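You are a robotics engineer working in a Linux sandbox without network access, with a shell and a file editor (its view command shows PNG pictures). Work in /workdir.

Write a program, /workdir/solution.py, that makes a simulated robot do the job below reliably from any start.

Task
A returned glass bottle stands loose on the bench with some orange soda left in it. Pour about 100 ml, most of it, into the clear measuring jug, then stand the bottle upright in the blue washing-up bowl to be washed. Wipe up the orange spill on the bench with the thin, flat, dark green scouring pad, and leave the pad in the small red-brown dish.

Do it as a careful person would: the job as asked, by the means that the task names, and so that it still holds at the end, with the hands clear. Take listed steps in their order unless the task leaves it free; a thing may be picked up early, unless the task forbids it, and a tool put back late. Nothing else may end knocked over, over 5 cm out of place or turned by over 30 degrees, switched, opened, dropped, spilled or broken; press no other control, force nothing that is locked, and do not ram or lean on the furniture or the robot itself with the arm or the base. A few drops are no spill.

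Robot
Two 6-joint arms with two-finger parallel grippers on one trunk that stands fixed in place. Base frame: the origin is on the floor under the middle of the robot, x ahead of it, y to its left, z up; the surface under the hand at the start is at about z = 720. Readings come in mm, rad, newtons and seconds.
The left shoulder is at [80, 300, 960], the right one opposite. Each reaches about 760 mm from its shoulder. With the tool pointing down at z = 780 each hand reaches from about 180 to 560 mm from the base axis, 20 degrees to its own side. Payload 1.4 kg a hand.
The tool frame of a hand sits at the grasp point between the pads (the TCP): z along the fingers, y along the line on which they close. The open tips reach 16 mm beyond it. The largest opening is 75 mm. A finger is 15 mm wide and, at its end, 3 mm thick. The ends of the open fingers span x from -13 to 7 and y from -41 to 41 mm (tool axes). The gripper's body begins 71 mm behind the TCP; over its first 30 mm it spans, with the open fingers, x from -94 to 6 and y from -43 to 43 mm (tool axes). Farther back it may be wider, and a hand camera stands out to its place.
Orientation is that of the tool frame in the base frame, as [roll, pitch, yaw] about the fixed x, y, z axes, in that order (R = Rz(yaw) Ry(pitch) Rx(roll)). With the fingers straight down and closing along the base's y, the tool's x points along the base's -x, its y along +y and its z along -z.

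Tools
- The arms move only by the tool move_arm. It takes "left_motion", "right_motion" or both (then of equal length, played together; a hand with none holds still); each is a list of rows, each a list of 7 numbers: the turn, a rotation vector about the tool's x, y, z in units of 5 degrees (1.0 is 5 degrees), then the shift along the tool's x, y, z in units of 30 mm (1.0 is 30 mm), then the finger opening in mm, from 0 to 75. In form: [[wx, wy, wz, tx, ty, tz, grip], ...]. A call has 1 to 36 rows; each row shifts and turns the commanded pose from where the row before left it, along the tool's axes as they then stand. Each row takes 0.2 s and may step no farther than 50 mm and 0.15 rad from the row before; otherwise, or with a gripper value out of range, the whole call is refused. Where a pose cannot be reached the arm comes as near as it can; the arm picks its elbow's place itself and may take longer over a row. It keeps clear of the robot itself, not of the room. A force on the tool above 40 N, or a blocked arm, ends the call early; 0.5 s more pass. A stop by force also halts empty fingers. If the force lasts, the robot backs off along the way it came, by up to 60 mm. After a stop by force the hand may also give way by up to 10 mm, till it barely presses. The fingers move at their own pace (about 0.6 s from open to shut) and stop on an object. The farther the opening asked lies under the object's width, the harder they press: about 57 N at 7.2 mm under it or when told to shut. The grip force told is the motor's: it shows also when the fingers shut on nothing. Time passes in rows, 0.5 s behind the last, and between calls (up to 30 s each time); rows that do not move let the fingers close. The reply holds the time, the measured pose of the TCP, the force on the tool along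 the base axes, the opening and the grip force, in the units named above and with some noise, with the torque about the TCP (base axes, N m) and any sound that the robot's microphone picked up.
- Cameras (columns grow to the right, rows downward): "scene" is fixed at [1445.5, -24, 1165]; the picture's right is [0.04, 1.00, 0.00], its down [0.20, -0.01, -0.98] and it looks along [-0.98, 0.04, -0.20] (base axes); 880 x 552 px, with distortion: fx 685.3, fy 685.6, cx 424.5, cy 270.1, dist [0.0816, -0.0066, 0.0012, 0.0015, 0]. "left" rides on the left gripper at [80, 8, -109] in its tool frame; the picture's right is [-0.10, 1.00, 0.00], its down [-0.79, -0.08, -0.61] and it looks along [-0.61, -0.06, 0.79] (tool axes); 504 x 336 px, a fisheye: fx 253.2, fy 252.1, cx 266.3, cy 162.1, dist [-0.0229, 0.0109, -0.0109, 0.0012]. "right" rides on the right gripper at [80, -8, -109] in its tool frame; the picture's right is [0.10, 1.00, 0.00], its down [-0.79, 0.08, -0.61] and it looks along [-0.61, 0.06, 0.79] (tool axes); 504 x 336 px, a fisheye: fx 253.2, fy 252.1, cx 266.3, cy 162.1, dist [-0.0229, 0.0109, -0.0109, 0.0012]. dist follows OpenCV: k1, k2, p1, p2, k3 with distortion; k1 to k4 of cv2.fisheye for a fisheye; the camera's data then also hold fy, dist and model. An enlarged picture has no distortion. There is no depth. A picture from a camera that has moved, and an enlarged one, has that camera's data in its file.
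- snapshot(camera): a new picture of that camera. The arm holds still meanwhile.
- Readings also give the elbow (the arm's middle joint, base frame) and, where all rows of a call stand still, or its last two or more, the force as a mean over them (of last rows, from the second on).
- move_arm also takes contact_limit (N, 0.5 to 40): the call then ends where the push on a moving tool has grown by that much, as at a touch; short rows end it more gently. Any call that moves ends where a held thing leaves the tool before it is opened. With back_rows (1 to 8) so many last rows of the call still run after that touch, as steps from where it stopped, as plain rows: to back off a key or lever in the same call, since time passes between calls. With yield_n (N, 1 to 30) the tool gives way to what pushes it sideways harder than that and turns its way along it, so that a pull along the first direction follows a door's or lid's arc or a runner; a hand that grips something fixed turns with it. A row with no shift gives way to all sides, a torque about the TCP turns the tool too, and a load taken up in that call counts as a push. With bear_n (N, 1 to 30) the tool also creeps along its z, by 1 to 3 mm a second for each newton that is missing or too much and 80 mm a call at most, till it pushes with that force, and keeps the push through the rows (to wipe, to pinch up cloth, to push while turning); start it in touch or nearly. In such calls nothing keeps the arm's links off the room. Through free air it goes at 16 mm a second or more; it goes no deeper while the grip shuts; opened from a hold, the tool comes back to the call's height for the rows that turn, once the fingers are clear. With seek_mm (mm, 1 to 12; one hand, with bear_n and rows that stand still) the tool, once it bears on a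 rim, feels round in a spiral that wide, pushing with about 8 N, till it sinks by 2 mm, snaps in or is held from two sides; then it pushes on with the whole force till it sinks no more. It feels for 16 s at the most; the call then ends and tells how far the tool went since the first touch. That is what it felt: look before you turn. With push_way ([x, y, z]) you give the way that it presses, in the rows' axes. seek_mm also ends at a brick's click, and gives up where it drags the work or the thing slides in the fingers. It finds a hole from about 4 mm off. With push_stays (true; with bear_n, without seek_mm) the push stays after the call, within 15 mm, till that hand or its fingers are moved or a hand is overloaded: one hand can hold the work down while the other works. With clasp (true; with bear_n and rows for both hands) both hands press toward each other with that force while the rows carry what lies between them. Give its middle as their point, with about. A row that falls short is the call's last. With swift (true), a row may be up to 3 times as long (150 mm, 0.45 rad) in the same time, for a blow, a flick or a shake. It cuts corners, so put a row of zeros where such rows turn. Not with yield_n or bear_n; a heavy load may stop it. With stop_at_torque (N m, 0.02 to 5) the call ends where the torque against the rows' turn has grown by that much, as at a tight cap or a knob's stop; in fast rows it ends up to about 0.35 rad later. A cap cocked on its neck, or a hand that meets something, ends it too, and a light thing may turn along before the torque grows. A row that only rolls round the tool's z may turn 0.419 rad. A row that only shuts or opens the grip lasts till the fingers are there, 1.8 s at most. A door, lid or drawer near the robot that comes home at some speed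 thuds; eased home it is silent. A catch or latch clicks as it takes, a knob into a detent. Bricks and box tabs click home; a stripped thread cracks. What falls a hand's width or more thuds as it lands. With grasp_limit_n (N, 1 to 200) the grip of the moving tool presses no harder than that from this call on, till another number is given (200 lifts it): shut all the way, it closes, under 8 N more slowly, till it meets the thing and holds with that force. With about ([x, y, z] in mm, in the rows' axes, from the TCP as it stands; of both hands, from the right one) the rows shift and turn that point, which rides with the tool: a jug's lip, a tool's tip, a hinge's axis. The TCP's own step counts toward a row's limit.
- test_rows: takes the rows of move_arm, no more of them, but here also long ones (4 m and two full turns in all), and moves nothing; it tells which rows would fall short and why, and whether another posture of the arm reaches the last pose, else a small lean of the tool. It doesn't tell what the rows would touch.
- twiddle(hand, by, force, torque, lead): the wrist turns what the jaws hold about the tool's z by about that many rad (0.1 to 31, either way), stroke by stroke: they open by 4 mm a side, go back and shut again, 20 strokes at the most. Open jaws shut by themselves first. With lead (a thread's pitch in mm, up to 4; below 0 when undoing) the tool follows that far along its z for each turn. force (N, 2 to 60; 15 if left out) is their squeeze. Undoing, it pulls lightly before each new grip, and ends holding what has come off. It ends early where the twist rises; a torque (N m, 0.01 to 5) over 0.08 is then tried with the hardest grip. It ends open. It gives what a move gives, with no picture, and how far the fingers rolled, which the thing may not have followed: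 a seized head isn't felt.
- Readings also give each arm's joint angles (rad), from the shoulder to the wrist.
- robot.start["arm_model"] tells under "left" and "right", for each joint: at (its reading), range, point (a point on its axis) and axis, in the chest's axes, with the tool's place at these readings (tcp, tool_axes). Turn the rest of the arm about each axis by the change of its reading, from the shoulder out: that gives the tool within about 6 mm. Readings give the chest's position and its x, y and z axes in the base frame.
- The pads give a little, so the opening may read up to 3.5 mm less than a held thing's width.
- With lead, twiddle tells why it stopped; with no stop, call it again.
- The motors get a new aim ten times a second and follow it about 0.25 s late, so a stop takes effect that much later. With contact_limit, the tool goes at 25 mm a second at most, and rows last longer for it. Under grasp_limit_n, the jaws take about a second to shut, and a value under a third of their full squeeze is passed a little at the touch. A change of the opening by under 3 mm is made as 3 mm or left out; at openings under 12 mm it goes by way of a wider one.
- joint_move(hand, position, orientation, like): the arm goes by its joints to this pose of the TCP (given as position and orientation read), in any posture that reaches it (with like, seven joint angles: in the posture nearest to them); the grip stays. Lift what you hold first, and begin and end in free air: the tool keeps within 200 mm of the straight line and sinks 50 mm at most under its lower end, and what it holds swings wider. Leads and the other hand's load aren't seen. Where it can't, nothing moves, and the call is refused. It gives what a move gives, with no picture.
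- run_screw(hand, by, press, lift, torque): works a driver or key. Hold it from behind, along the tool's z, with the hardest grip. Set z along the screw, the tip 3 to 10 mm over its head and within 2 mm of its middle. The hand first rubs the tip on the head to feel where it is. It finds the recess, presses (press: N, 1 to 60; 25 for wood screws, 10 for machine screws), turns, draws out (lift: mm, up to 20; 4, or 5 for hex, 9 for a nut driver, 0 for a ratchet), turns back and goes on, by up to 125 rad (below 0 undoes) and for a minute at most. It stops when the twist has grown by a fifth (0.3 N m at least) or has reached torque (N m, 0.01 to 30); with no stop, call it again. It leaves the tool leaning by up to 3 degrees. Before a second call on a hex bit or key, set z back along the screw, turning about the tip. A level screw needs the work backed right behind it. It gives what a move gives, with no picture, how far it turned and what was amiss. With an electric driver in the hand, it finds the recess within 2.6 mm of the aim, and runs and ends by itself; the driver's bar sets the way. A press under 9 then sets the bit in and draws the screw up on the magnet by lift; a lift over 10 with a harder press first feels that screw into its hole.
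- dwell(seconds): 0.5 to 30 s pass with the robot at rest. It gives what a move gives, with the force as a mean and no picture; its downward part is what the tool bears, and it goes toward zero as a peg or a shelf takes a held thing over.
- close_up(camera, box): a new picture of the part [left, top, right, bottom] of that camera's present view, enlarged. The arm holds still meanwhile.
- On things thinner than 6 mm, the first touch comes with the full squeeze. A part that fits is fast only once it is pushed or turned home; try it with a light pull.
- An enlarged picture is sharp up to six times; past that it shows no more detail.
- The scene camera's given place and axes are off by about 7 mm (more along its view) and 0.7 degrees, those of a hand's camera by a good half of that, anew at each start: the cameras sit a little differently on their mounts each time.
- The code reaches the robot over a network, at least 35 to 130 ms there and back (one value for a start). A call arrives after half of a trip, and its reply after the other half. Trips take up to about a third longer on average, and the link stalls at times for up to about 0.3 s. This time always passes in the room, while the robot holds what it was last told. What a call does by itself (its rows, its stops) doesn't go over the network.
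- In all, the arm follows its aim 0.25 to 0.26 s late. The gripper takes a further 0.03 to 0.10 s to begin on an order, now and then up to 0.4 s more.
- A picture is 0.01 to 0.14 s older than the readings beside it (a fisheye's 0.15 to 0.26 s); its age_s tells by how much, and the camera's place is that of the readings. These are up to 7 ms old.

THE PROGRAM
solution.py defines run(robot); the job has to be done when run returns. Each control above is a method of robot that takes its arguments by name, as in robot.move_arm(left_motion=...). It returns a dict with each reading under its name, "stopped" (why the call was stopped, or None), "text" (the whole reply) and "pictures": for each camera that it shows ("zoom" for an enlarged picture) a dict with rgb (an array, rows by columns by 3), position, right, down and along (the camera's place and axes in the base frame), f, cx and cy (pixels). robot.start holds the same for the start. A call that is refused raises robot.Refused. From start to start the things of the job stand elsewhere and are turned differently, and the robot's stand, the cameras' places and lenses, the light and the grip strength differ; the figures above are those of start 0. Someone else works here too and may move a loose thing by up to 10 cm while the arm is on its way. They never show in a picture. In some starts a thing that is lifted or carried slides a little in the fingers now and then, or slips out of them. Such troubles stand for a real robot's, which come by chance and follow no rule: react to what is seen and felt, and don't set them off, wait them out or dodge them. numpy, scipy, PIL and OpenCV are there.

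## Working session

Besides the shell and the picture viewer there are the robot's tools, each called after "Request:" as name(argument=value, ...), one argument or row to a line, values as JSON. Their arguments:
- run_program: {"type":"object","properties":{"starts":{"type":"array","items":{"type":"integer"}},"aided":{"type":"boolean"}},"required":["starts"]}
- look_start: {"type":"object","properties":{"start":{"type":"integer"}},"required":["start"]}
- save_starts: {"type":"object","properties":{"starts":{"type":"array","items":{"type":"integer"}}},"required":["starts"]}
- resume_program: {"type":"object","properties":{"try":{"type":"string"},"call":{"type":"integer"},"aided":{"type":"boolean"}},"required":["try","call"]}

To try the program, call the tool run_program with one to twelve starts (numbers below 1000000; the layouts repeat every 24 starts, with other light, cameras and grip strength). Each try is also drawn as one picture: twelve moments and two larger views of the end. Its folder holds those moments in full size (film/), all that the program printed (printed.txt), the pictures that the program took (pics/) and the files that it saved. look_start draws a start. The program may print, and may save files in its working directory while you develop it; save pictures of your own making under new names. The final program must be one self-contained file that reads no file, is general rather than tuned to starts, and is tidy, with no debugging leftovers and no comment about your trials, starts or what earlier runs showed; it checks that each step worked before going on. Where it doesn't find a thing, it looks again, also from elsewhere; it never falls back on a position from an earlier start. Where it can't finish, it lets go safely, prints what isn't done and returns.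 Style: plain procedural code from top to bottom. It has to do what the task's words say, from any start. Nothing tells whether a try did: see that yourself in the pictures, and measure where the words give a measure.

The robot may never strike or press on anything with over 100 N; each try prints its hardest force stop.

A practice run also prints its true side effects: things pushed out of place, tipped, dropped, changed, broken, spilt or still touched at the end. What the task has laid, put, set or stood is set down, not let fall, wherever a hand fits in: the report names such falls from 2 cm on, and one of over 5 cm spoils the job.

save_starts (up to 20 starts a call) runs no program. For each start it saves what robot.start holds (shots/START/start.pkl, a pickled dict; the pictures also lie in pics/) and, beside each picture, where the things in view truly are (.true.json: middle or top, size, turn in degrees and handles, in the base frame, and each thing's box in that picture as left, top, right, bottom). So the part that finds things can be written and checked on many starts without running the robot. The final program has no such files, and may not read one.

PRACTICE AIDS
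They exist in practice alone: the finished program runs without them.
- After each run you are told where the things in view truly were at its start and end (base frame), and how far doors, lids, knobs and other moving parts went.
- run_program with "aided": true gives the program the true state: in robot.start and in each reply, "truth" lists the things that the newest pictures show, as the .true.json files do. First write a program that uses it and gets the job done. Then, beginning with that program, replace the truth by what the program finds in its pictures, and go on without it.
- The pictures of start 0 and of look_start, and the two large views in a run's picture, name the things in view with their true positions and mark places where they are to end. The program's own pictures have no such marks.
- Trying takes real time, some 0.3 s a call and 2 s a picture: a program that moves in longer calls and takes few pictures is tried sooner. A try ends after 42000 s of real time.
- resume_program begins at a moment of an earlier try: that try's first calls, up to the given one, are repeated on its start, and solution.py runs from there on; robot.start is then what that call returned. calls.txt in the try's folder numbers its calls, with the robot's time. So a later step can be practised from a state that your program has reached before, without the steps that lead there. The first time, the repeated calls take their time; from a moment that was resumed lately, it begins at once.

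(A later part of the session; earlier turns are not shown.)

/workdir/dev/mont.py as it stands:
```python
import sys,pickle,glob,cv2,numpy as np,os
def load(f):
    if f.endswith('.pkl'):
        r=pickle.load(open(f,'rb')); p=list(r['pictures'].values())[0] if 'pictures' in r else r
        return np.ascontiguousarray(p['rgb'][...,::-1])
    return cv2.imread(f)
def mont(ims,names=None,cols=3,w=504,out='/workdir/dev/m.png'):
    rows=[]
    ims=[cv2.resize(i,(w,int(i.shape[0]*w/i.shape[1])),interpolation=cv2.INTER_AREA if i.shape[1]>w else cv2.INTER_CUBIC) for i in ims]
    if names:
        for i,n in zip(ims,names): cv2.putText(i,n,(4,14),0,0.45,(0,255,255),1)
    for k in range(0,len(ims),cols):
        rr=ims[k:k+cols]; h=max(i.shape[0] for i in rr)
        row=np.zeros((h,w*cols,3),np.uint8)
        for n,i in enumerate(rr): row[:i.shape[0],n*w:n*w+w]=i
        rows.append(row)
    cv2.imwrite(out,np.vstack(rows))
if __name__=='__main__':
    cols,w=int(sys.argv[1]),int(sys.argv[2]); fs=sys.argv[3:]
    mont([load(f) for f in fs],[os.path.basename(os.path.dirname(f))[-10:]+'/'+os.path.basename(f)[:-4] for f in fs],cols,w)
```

View /workdir/dev/r_wipe.png

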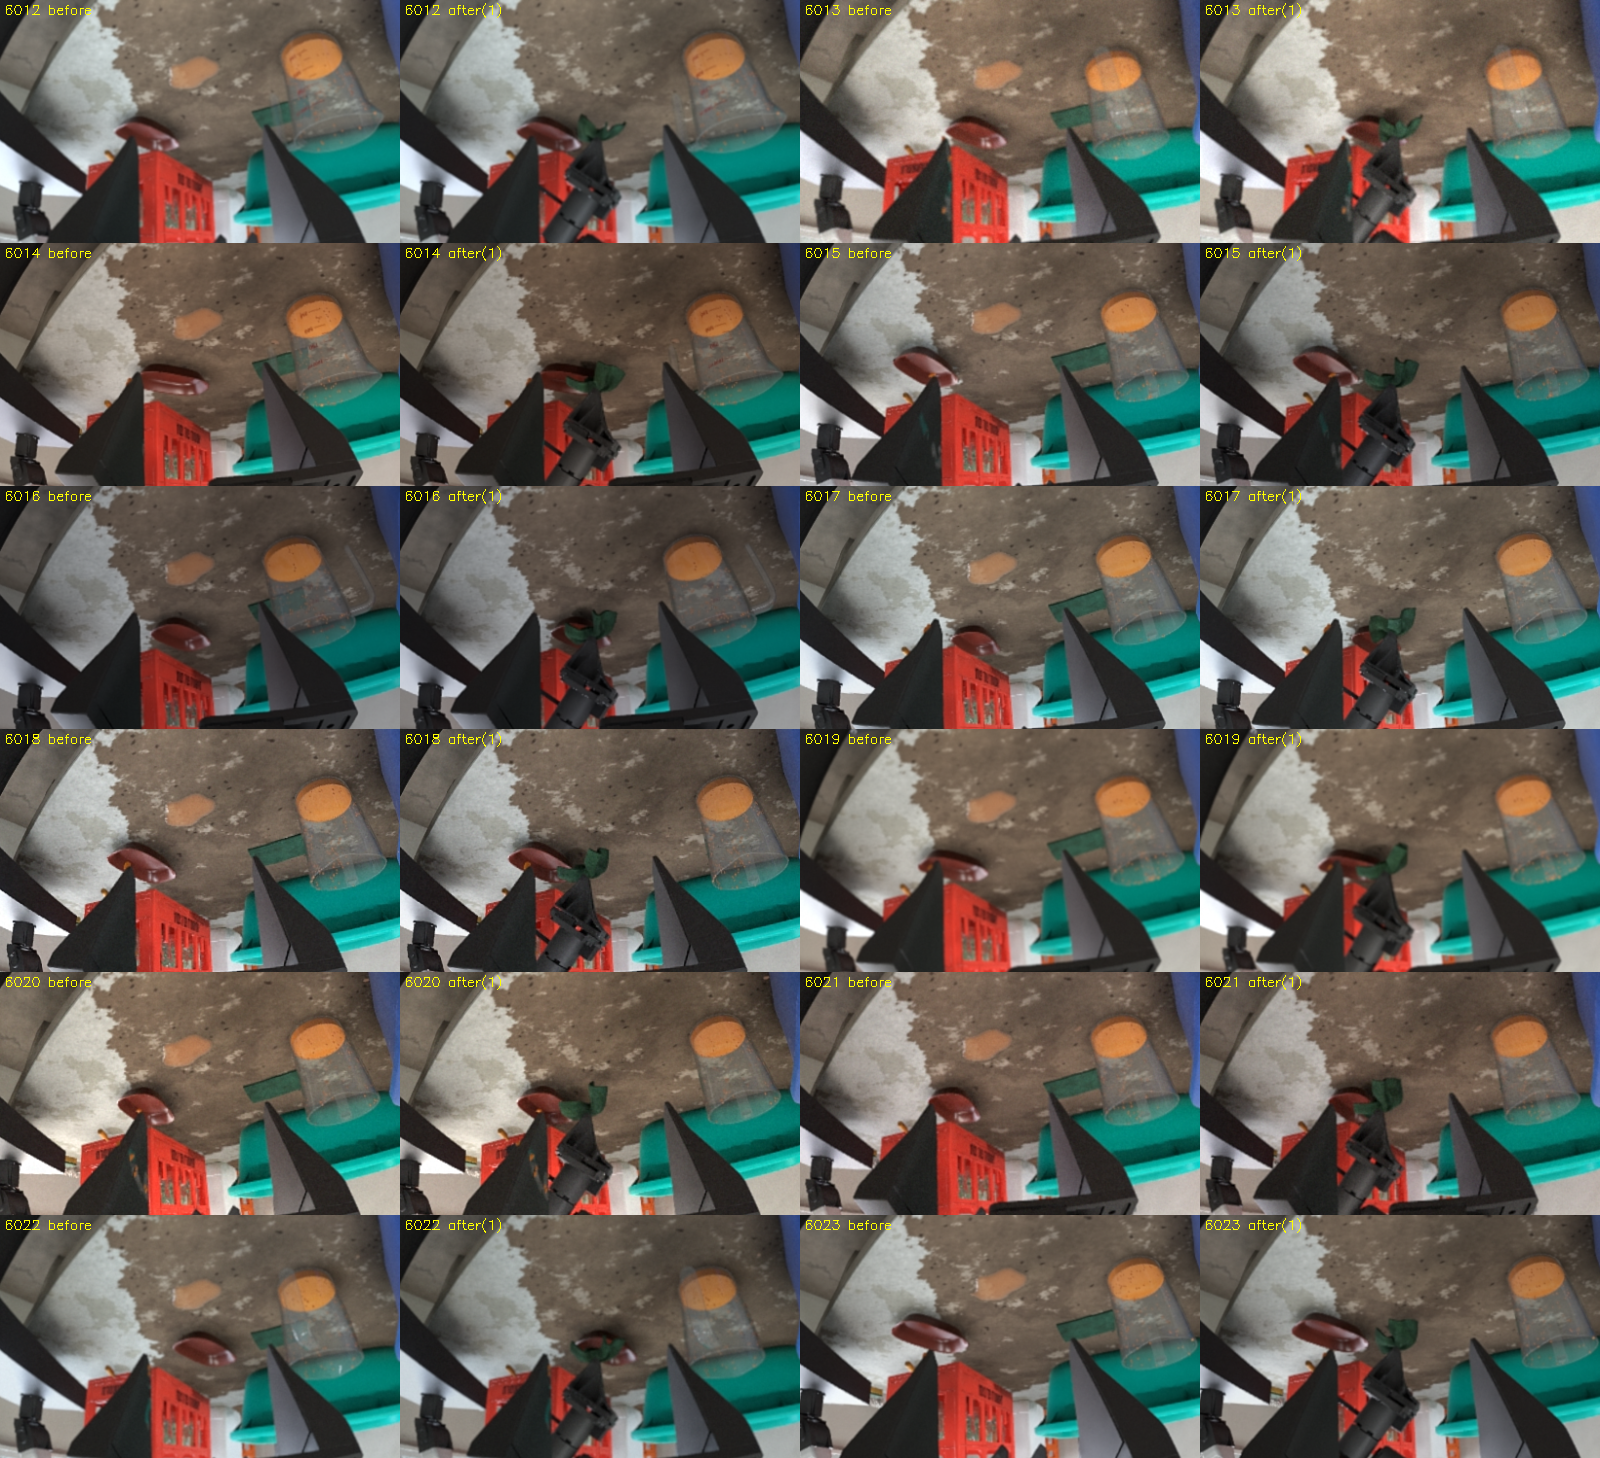

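View /workdir/dev/r_jug.png

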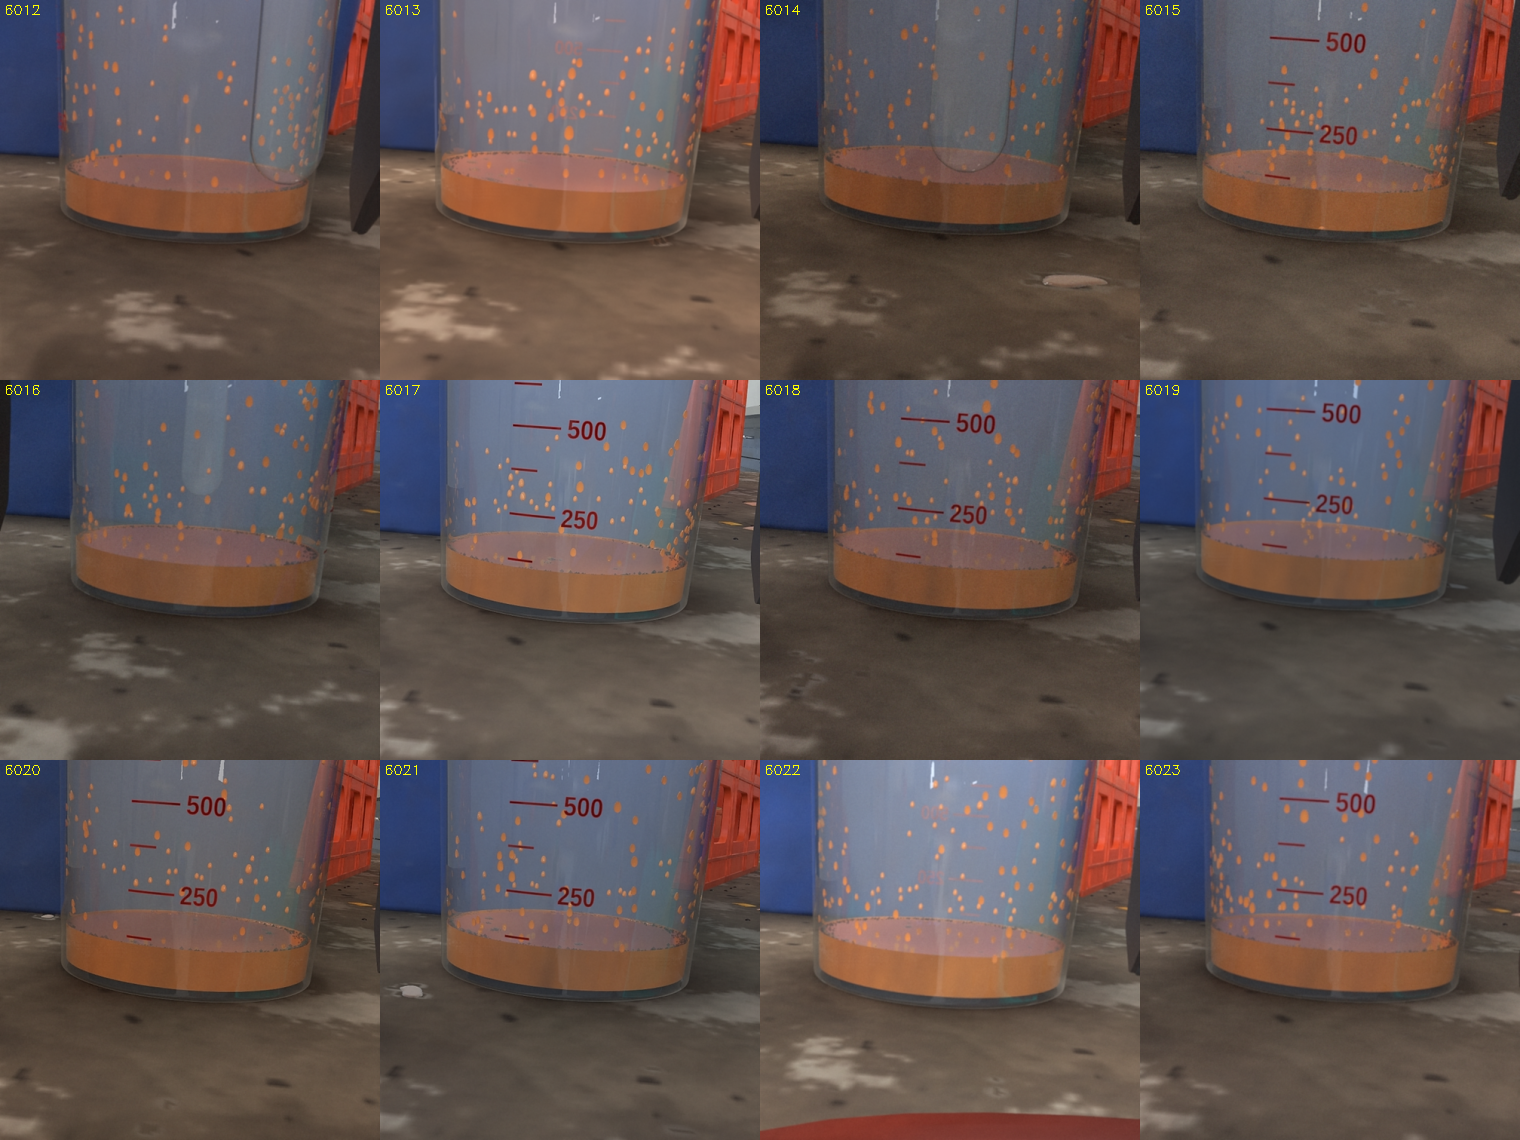

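View /workdir/dev/r_dish.png

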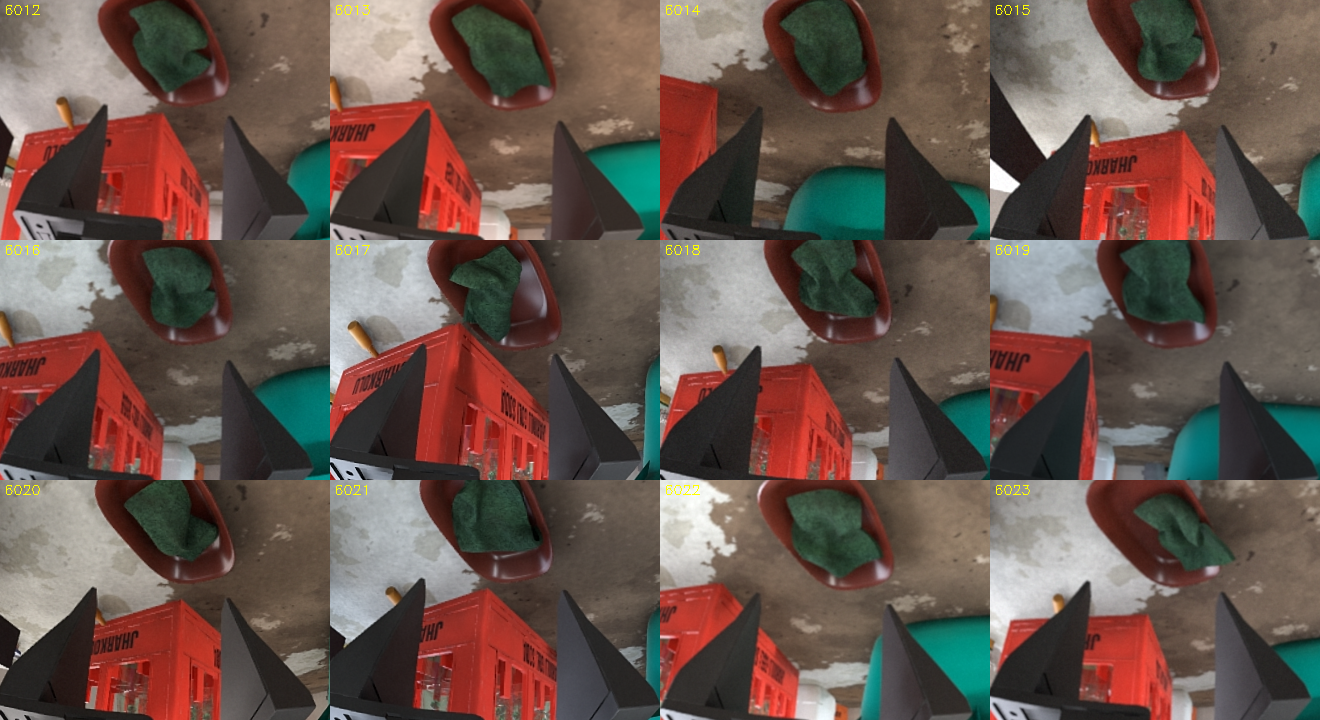

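```bash
cd /workdir && cat > dev/wipe_close.py <<'EOF'
import sys,glob,cv2,numpy as np
sys.path.insert(0,'/workdir/dev')
from mont import mont
ims,names=[],[]
for r in sorted(glob.glob('/workdir/runs/04[89]_start*')):
    pics=sorted(glob.glob(r+'/pics/*.png'))
    seal=[z for k,z in enumerate(pics) if z.endswith('zoom.png') and pics[k-1].endswith('left.png')]
    lefts=[p for p in pics if p.endswith('left.png') and p>seal[-1]]
    a,b=[cv2.imread(p)[40:115,195:315] for p in (lefts[0],lefts[-1])]
    sa,sb=[cv2.cvtColor(cv2.GaussianBlur(i,(3,3),0),cv2.COLOR_BGR2HSV) for i in (a,b)]
    orange=lambda h:(h[...,0]>=8)&(h[...,0]<=20)
    base=np.median(sb[...,1]); peak=np.percentile(sa[...,1][orange(sa)],99); cut=(base+peak)/2
    count=[int((orange(h)&(h[...,1]>cut)&(h[...,2]>np.median(sb[...,2]))).sum()) for h in (sa,sb)]
    print(r[-4:],'orange px before/after',count)
    h=cv2.cvtColor(b,cv2.COLOR_BGR2HSV).astype(float); h[...,1]=np.clip((h[...,1]-base)*2.5+80,0,255); h[...,2]=np.clip(h[...,2]*140/np.median(h[...,2]),0,255)
    ims.append(cv2.cvtColor(h.astype(np.uint8),cv2.COLOR_HSV2BGR)); names.append(r[-4:])
    if r.endswith('6023'):
        h=cv2.cvtColor(a,cv2.COLOR_BGR2HSV).astype(float); h[...,1]=np.clip((h[...,1]-base)*2.5+80,0,255); h[...,2]=np.clip(h[...,2]*140/np.median(h[...,2]),0,255)
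        ims.append(cv2.cvtColor(h.astype(np.uint8),cv2.COLOR_HSV2BGR)); names.append('6023 before')
mont(ims,names,5,300)
EOF
python3 dev/wipe_close.py; for s in 6008 6010; do echo "== $s"; cat runs/048_start$s/printed.txt; sed -n 20,42p runs/048_start$s/calls.txt | cut -c1-170; done; echo; grep -nE "open\(|pickle|truth|json|imwrite|np\.load|time\.sleep|start [0-9]|trial|debug" solution.py; python3 -m py_compile solution.py && echo compiles
```

```text
6000 orange px before/after [945, 0]
6001 orange px before/after [972, 0]
6002 orange px before/after [914, 0]
6003 orange px before/after [905, 0]
6004 orange px before/after [981, 0]
6005 orange px before/after [1140, 0]
6006 orange px before/after [945, 0]
6007 orange px before/after [916, 0]
6008 orange px before/after [948, 0]
6009 orange px before/after [955, 0]
6010 orange px before/after [1145, 0]
6011 orange px before/after [993, 0]
6012 orange px before/after [996, 0]
6013 orange px before/after [885, 0]
6014 orange px before/after [944, 0]
6015 orange px before/after [963, 0]
6016 orange px before/after [993, 0]
6017 orange px before/after [970, 0]
6018 orange px before/after [992, 0]
6019 orange px before/after [958, 0]
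6020 orange px before/after [951, 0]
6021 orange px before/after [927, 0]
6022 orange px before/after [891, 0]
6023 orange px before/after [1009, 0]
== 6008
Trouble in pour_soda: the left arm stopped: stopped in row 10 (left hand): the held thing left the tool; the commanded pose is now the measured one.
The jug holds 102 ml.
The job is done.
20 26.9 s move_arm
21 26.9 s snapshot
22 28.2 s move_arm
23 29.2 s move_arm
24 31.4 s move_arm
25 32.4 s move_arm
26 33.9 s move_arm
27 37.0 s move_arm
28 38.6 s move_arm
29 40.8 s move_arm
30 42.1 s move_arm
31 43.7 s move_arm
32 45.3 s move_arm
33 47.9 s move_arm
34 48.0 s snapshot
35 50.8 s move_arm
36 50.9 s snapshot
37 52.1 s move_arm
38 54.4 s move_arm
39 55.4 s move_arm
40 57.0 s move_arm
41 59.6 s move_arm
42 62.2 s move_arm
== 6010
Trouble in pour_soda: the bottle slipped out.
The jug holds 96 ml.
The job is done.
20 28.0 s move_arm
21 28.1 s snapshot
22 29.4 s move_arm
23 30.5 s move_arm
24 31.6 s move_arm
25 33.9 s move_arm
26 34.9 s move_arm
27 36.6 s move_arm
28 39.2 s move_arm
29 40.9 s move_arm
30 43.6 s move_arm
31 45.0 s move_arm
32 46.7 s move_arm
33 48.4 s move_arm
34 50.6 s move_arm
35 50.8 s snapshot
36 52.6 s move_arm
37 52.8 s snapshot
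38 55.6 s move_arm
39 55.7 s snapshot
40 57.1 s move_arm
41 58.1 s move_arm
42 59.2 s move_arm

compiles
```

View /workdir/runs/048_start6008/film.png

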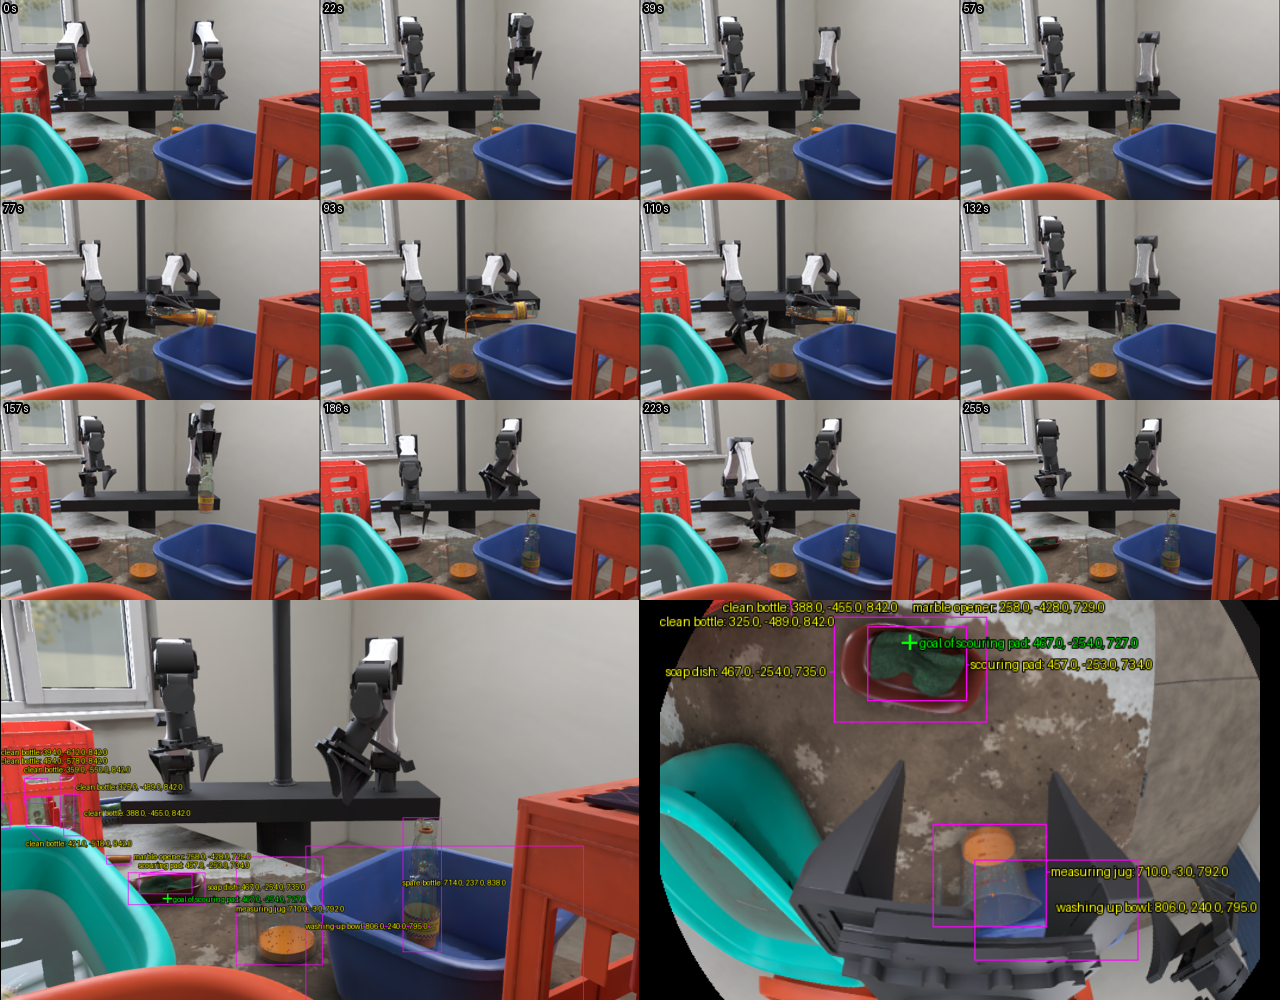

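View /workdir/dev/m.png

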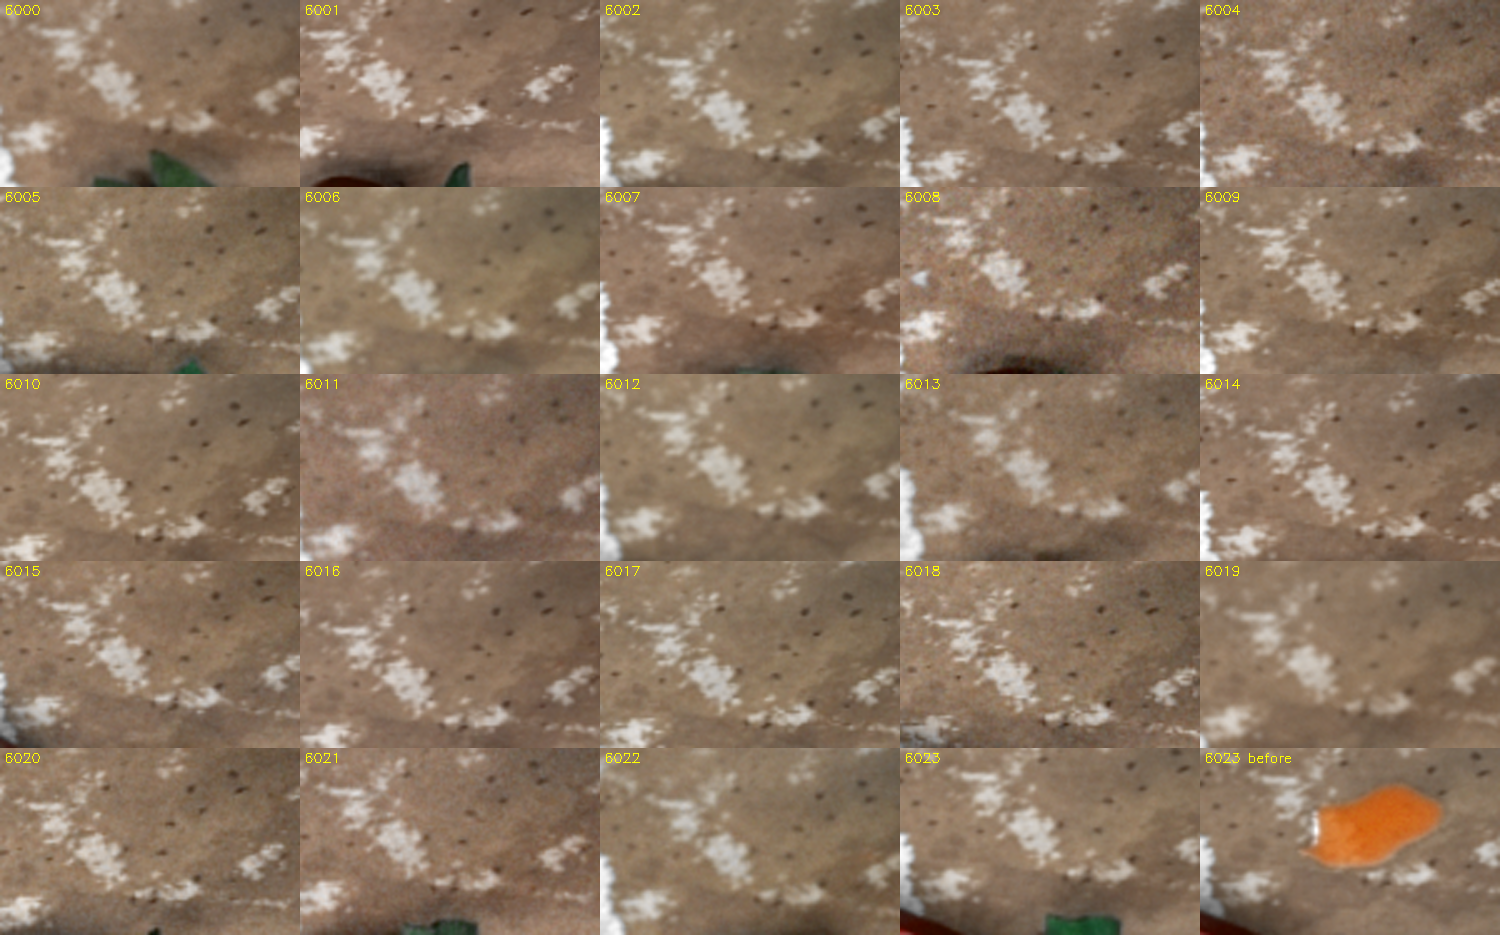

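View /workdir/runs/048_start6010/film.png

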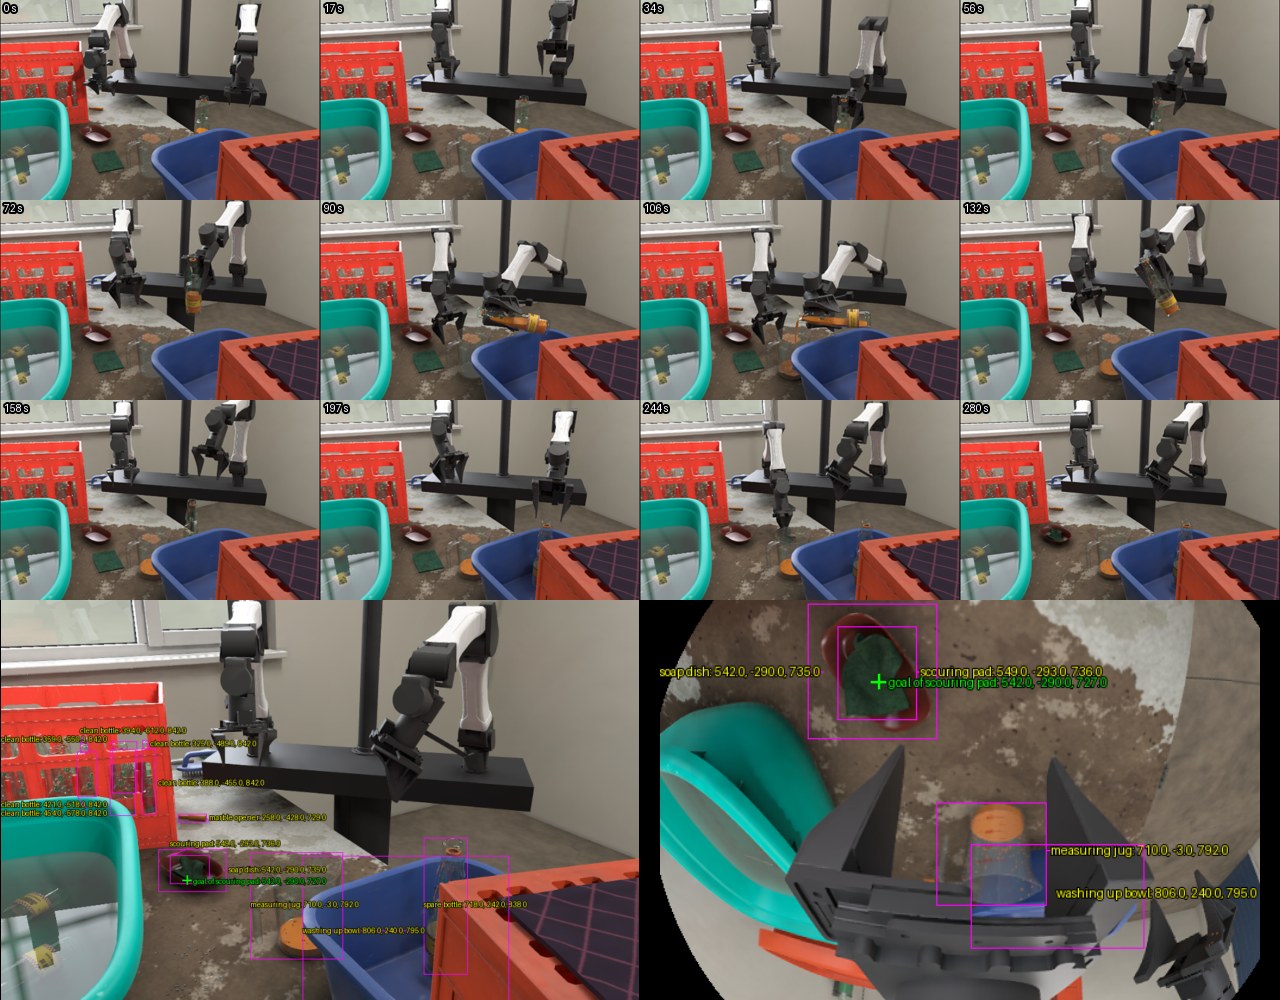

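```bash
cd /workdir && for r in runs/04[89]_start*; do echo -n "${r: -4} "; ls $r/pics/*.png | sed -E 's/.*_(l|r|z|s)[a-z]*\.png/\1/' | tr -d '\n' | cut -c4- ; done; cmp solution.py final_v3.py && echo final in place
```

```text
6000 llllrrrrllrrrzzzzzzzzzzzzzzzzzzllrrlzlrrlrr
6001 llllrrrrllrrrzzzzzzzzzzzzzzzzzzllrrlzlrrlrr
6002 llllrrrrllrrrzzzzzzzzzzzzzzzzzzzzzllrrlzlrrlrr
6003 llllrrrrllrrrzzzzzzzzzzzzzzzzzzzzllrrlzlrrlrr
6004 llllrrrrllrrrzzzzzzzzzzzzzzzzzzzllrrlzlrrlrr
6005 llllrrrrllrrrzzzzzzzzzzzzzzzzzzzllrrlzlrrlrr
6006 llllrrrrllrrrzzzzzzzzzzzzzzzzzzzllrrlzlrrlrr
6007 llllrrrrllrrrzzzzzzzzzzzzzzzzzzzllrrlzlrrlrr
6008 llllrrrrllllrrrzzzzzzzzzzzzzzzzzzzllrrlzlrrlrr
6009 llllrrrrllrrrzzzzzzzzzzzzzzzzzzllrrrlzlrrlrr
6010 llllrrrrlllllrrrzzzzzzzzzzzzzzzzzzzzzllrrlzlrrlrr
6011 llllrrrrllrrrzzzzzzzzzzzzzzzzzzzzllrrlzlrrlrr
6012 llllrrrrllrrrzzzzzzzzzzzzzzzzzzllrrlzlrrlrr
6013 llllrrrrllrrrzzzzzzzzzzzzzzzzzzzllrrlzlrrlrr
6014 llllrrrrllrrrzzzzzzzzzzzzzzzzzzzzllrrlzlrrlrr
6015 llllrrrrllrrrzzzzzzzzzzzzzzzzzzllrrlzlrrlrr
6016 llllrrrrllrrrzzzzzzzzzzzzzzzzzzzzzllrrlzlrrlrr
6017 llllrrrrllrrrzzzzzzzzzzzzzzzzzzzzllrrlzlrrlrr
6018 llllrrrrllrrrzzzzzzzzzzzzzzzzzzzllrrlzlrrlrr
6019 llllrrrrllrrrzzzzzzzzzzzzzzzzzzzzllrrlzlrrlrr
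6020 llllrrrrllrrrzzzzzzzzzzzzzzzzzzzllrrlzlrrlrr
6021 llllrrrrllrrrzzzzzzzzzzzzzzzzzzzllrrlzlrrlrr
6022 llllrrrrllrrrzzzzzzzzzzzzzzzzzzllrrlzlrrlrr
6023 llllrrrrllrrrzzzzzzzzzzzzzzzzzzllrrrlzlrrlrr
final in place
```

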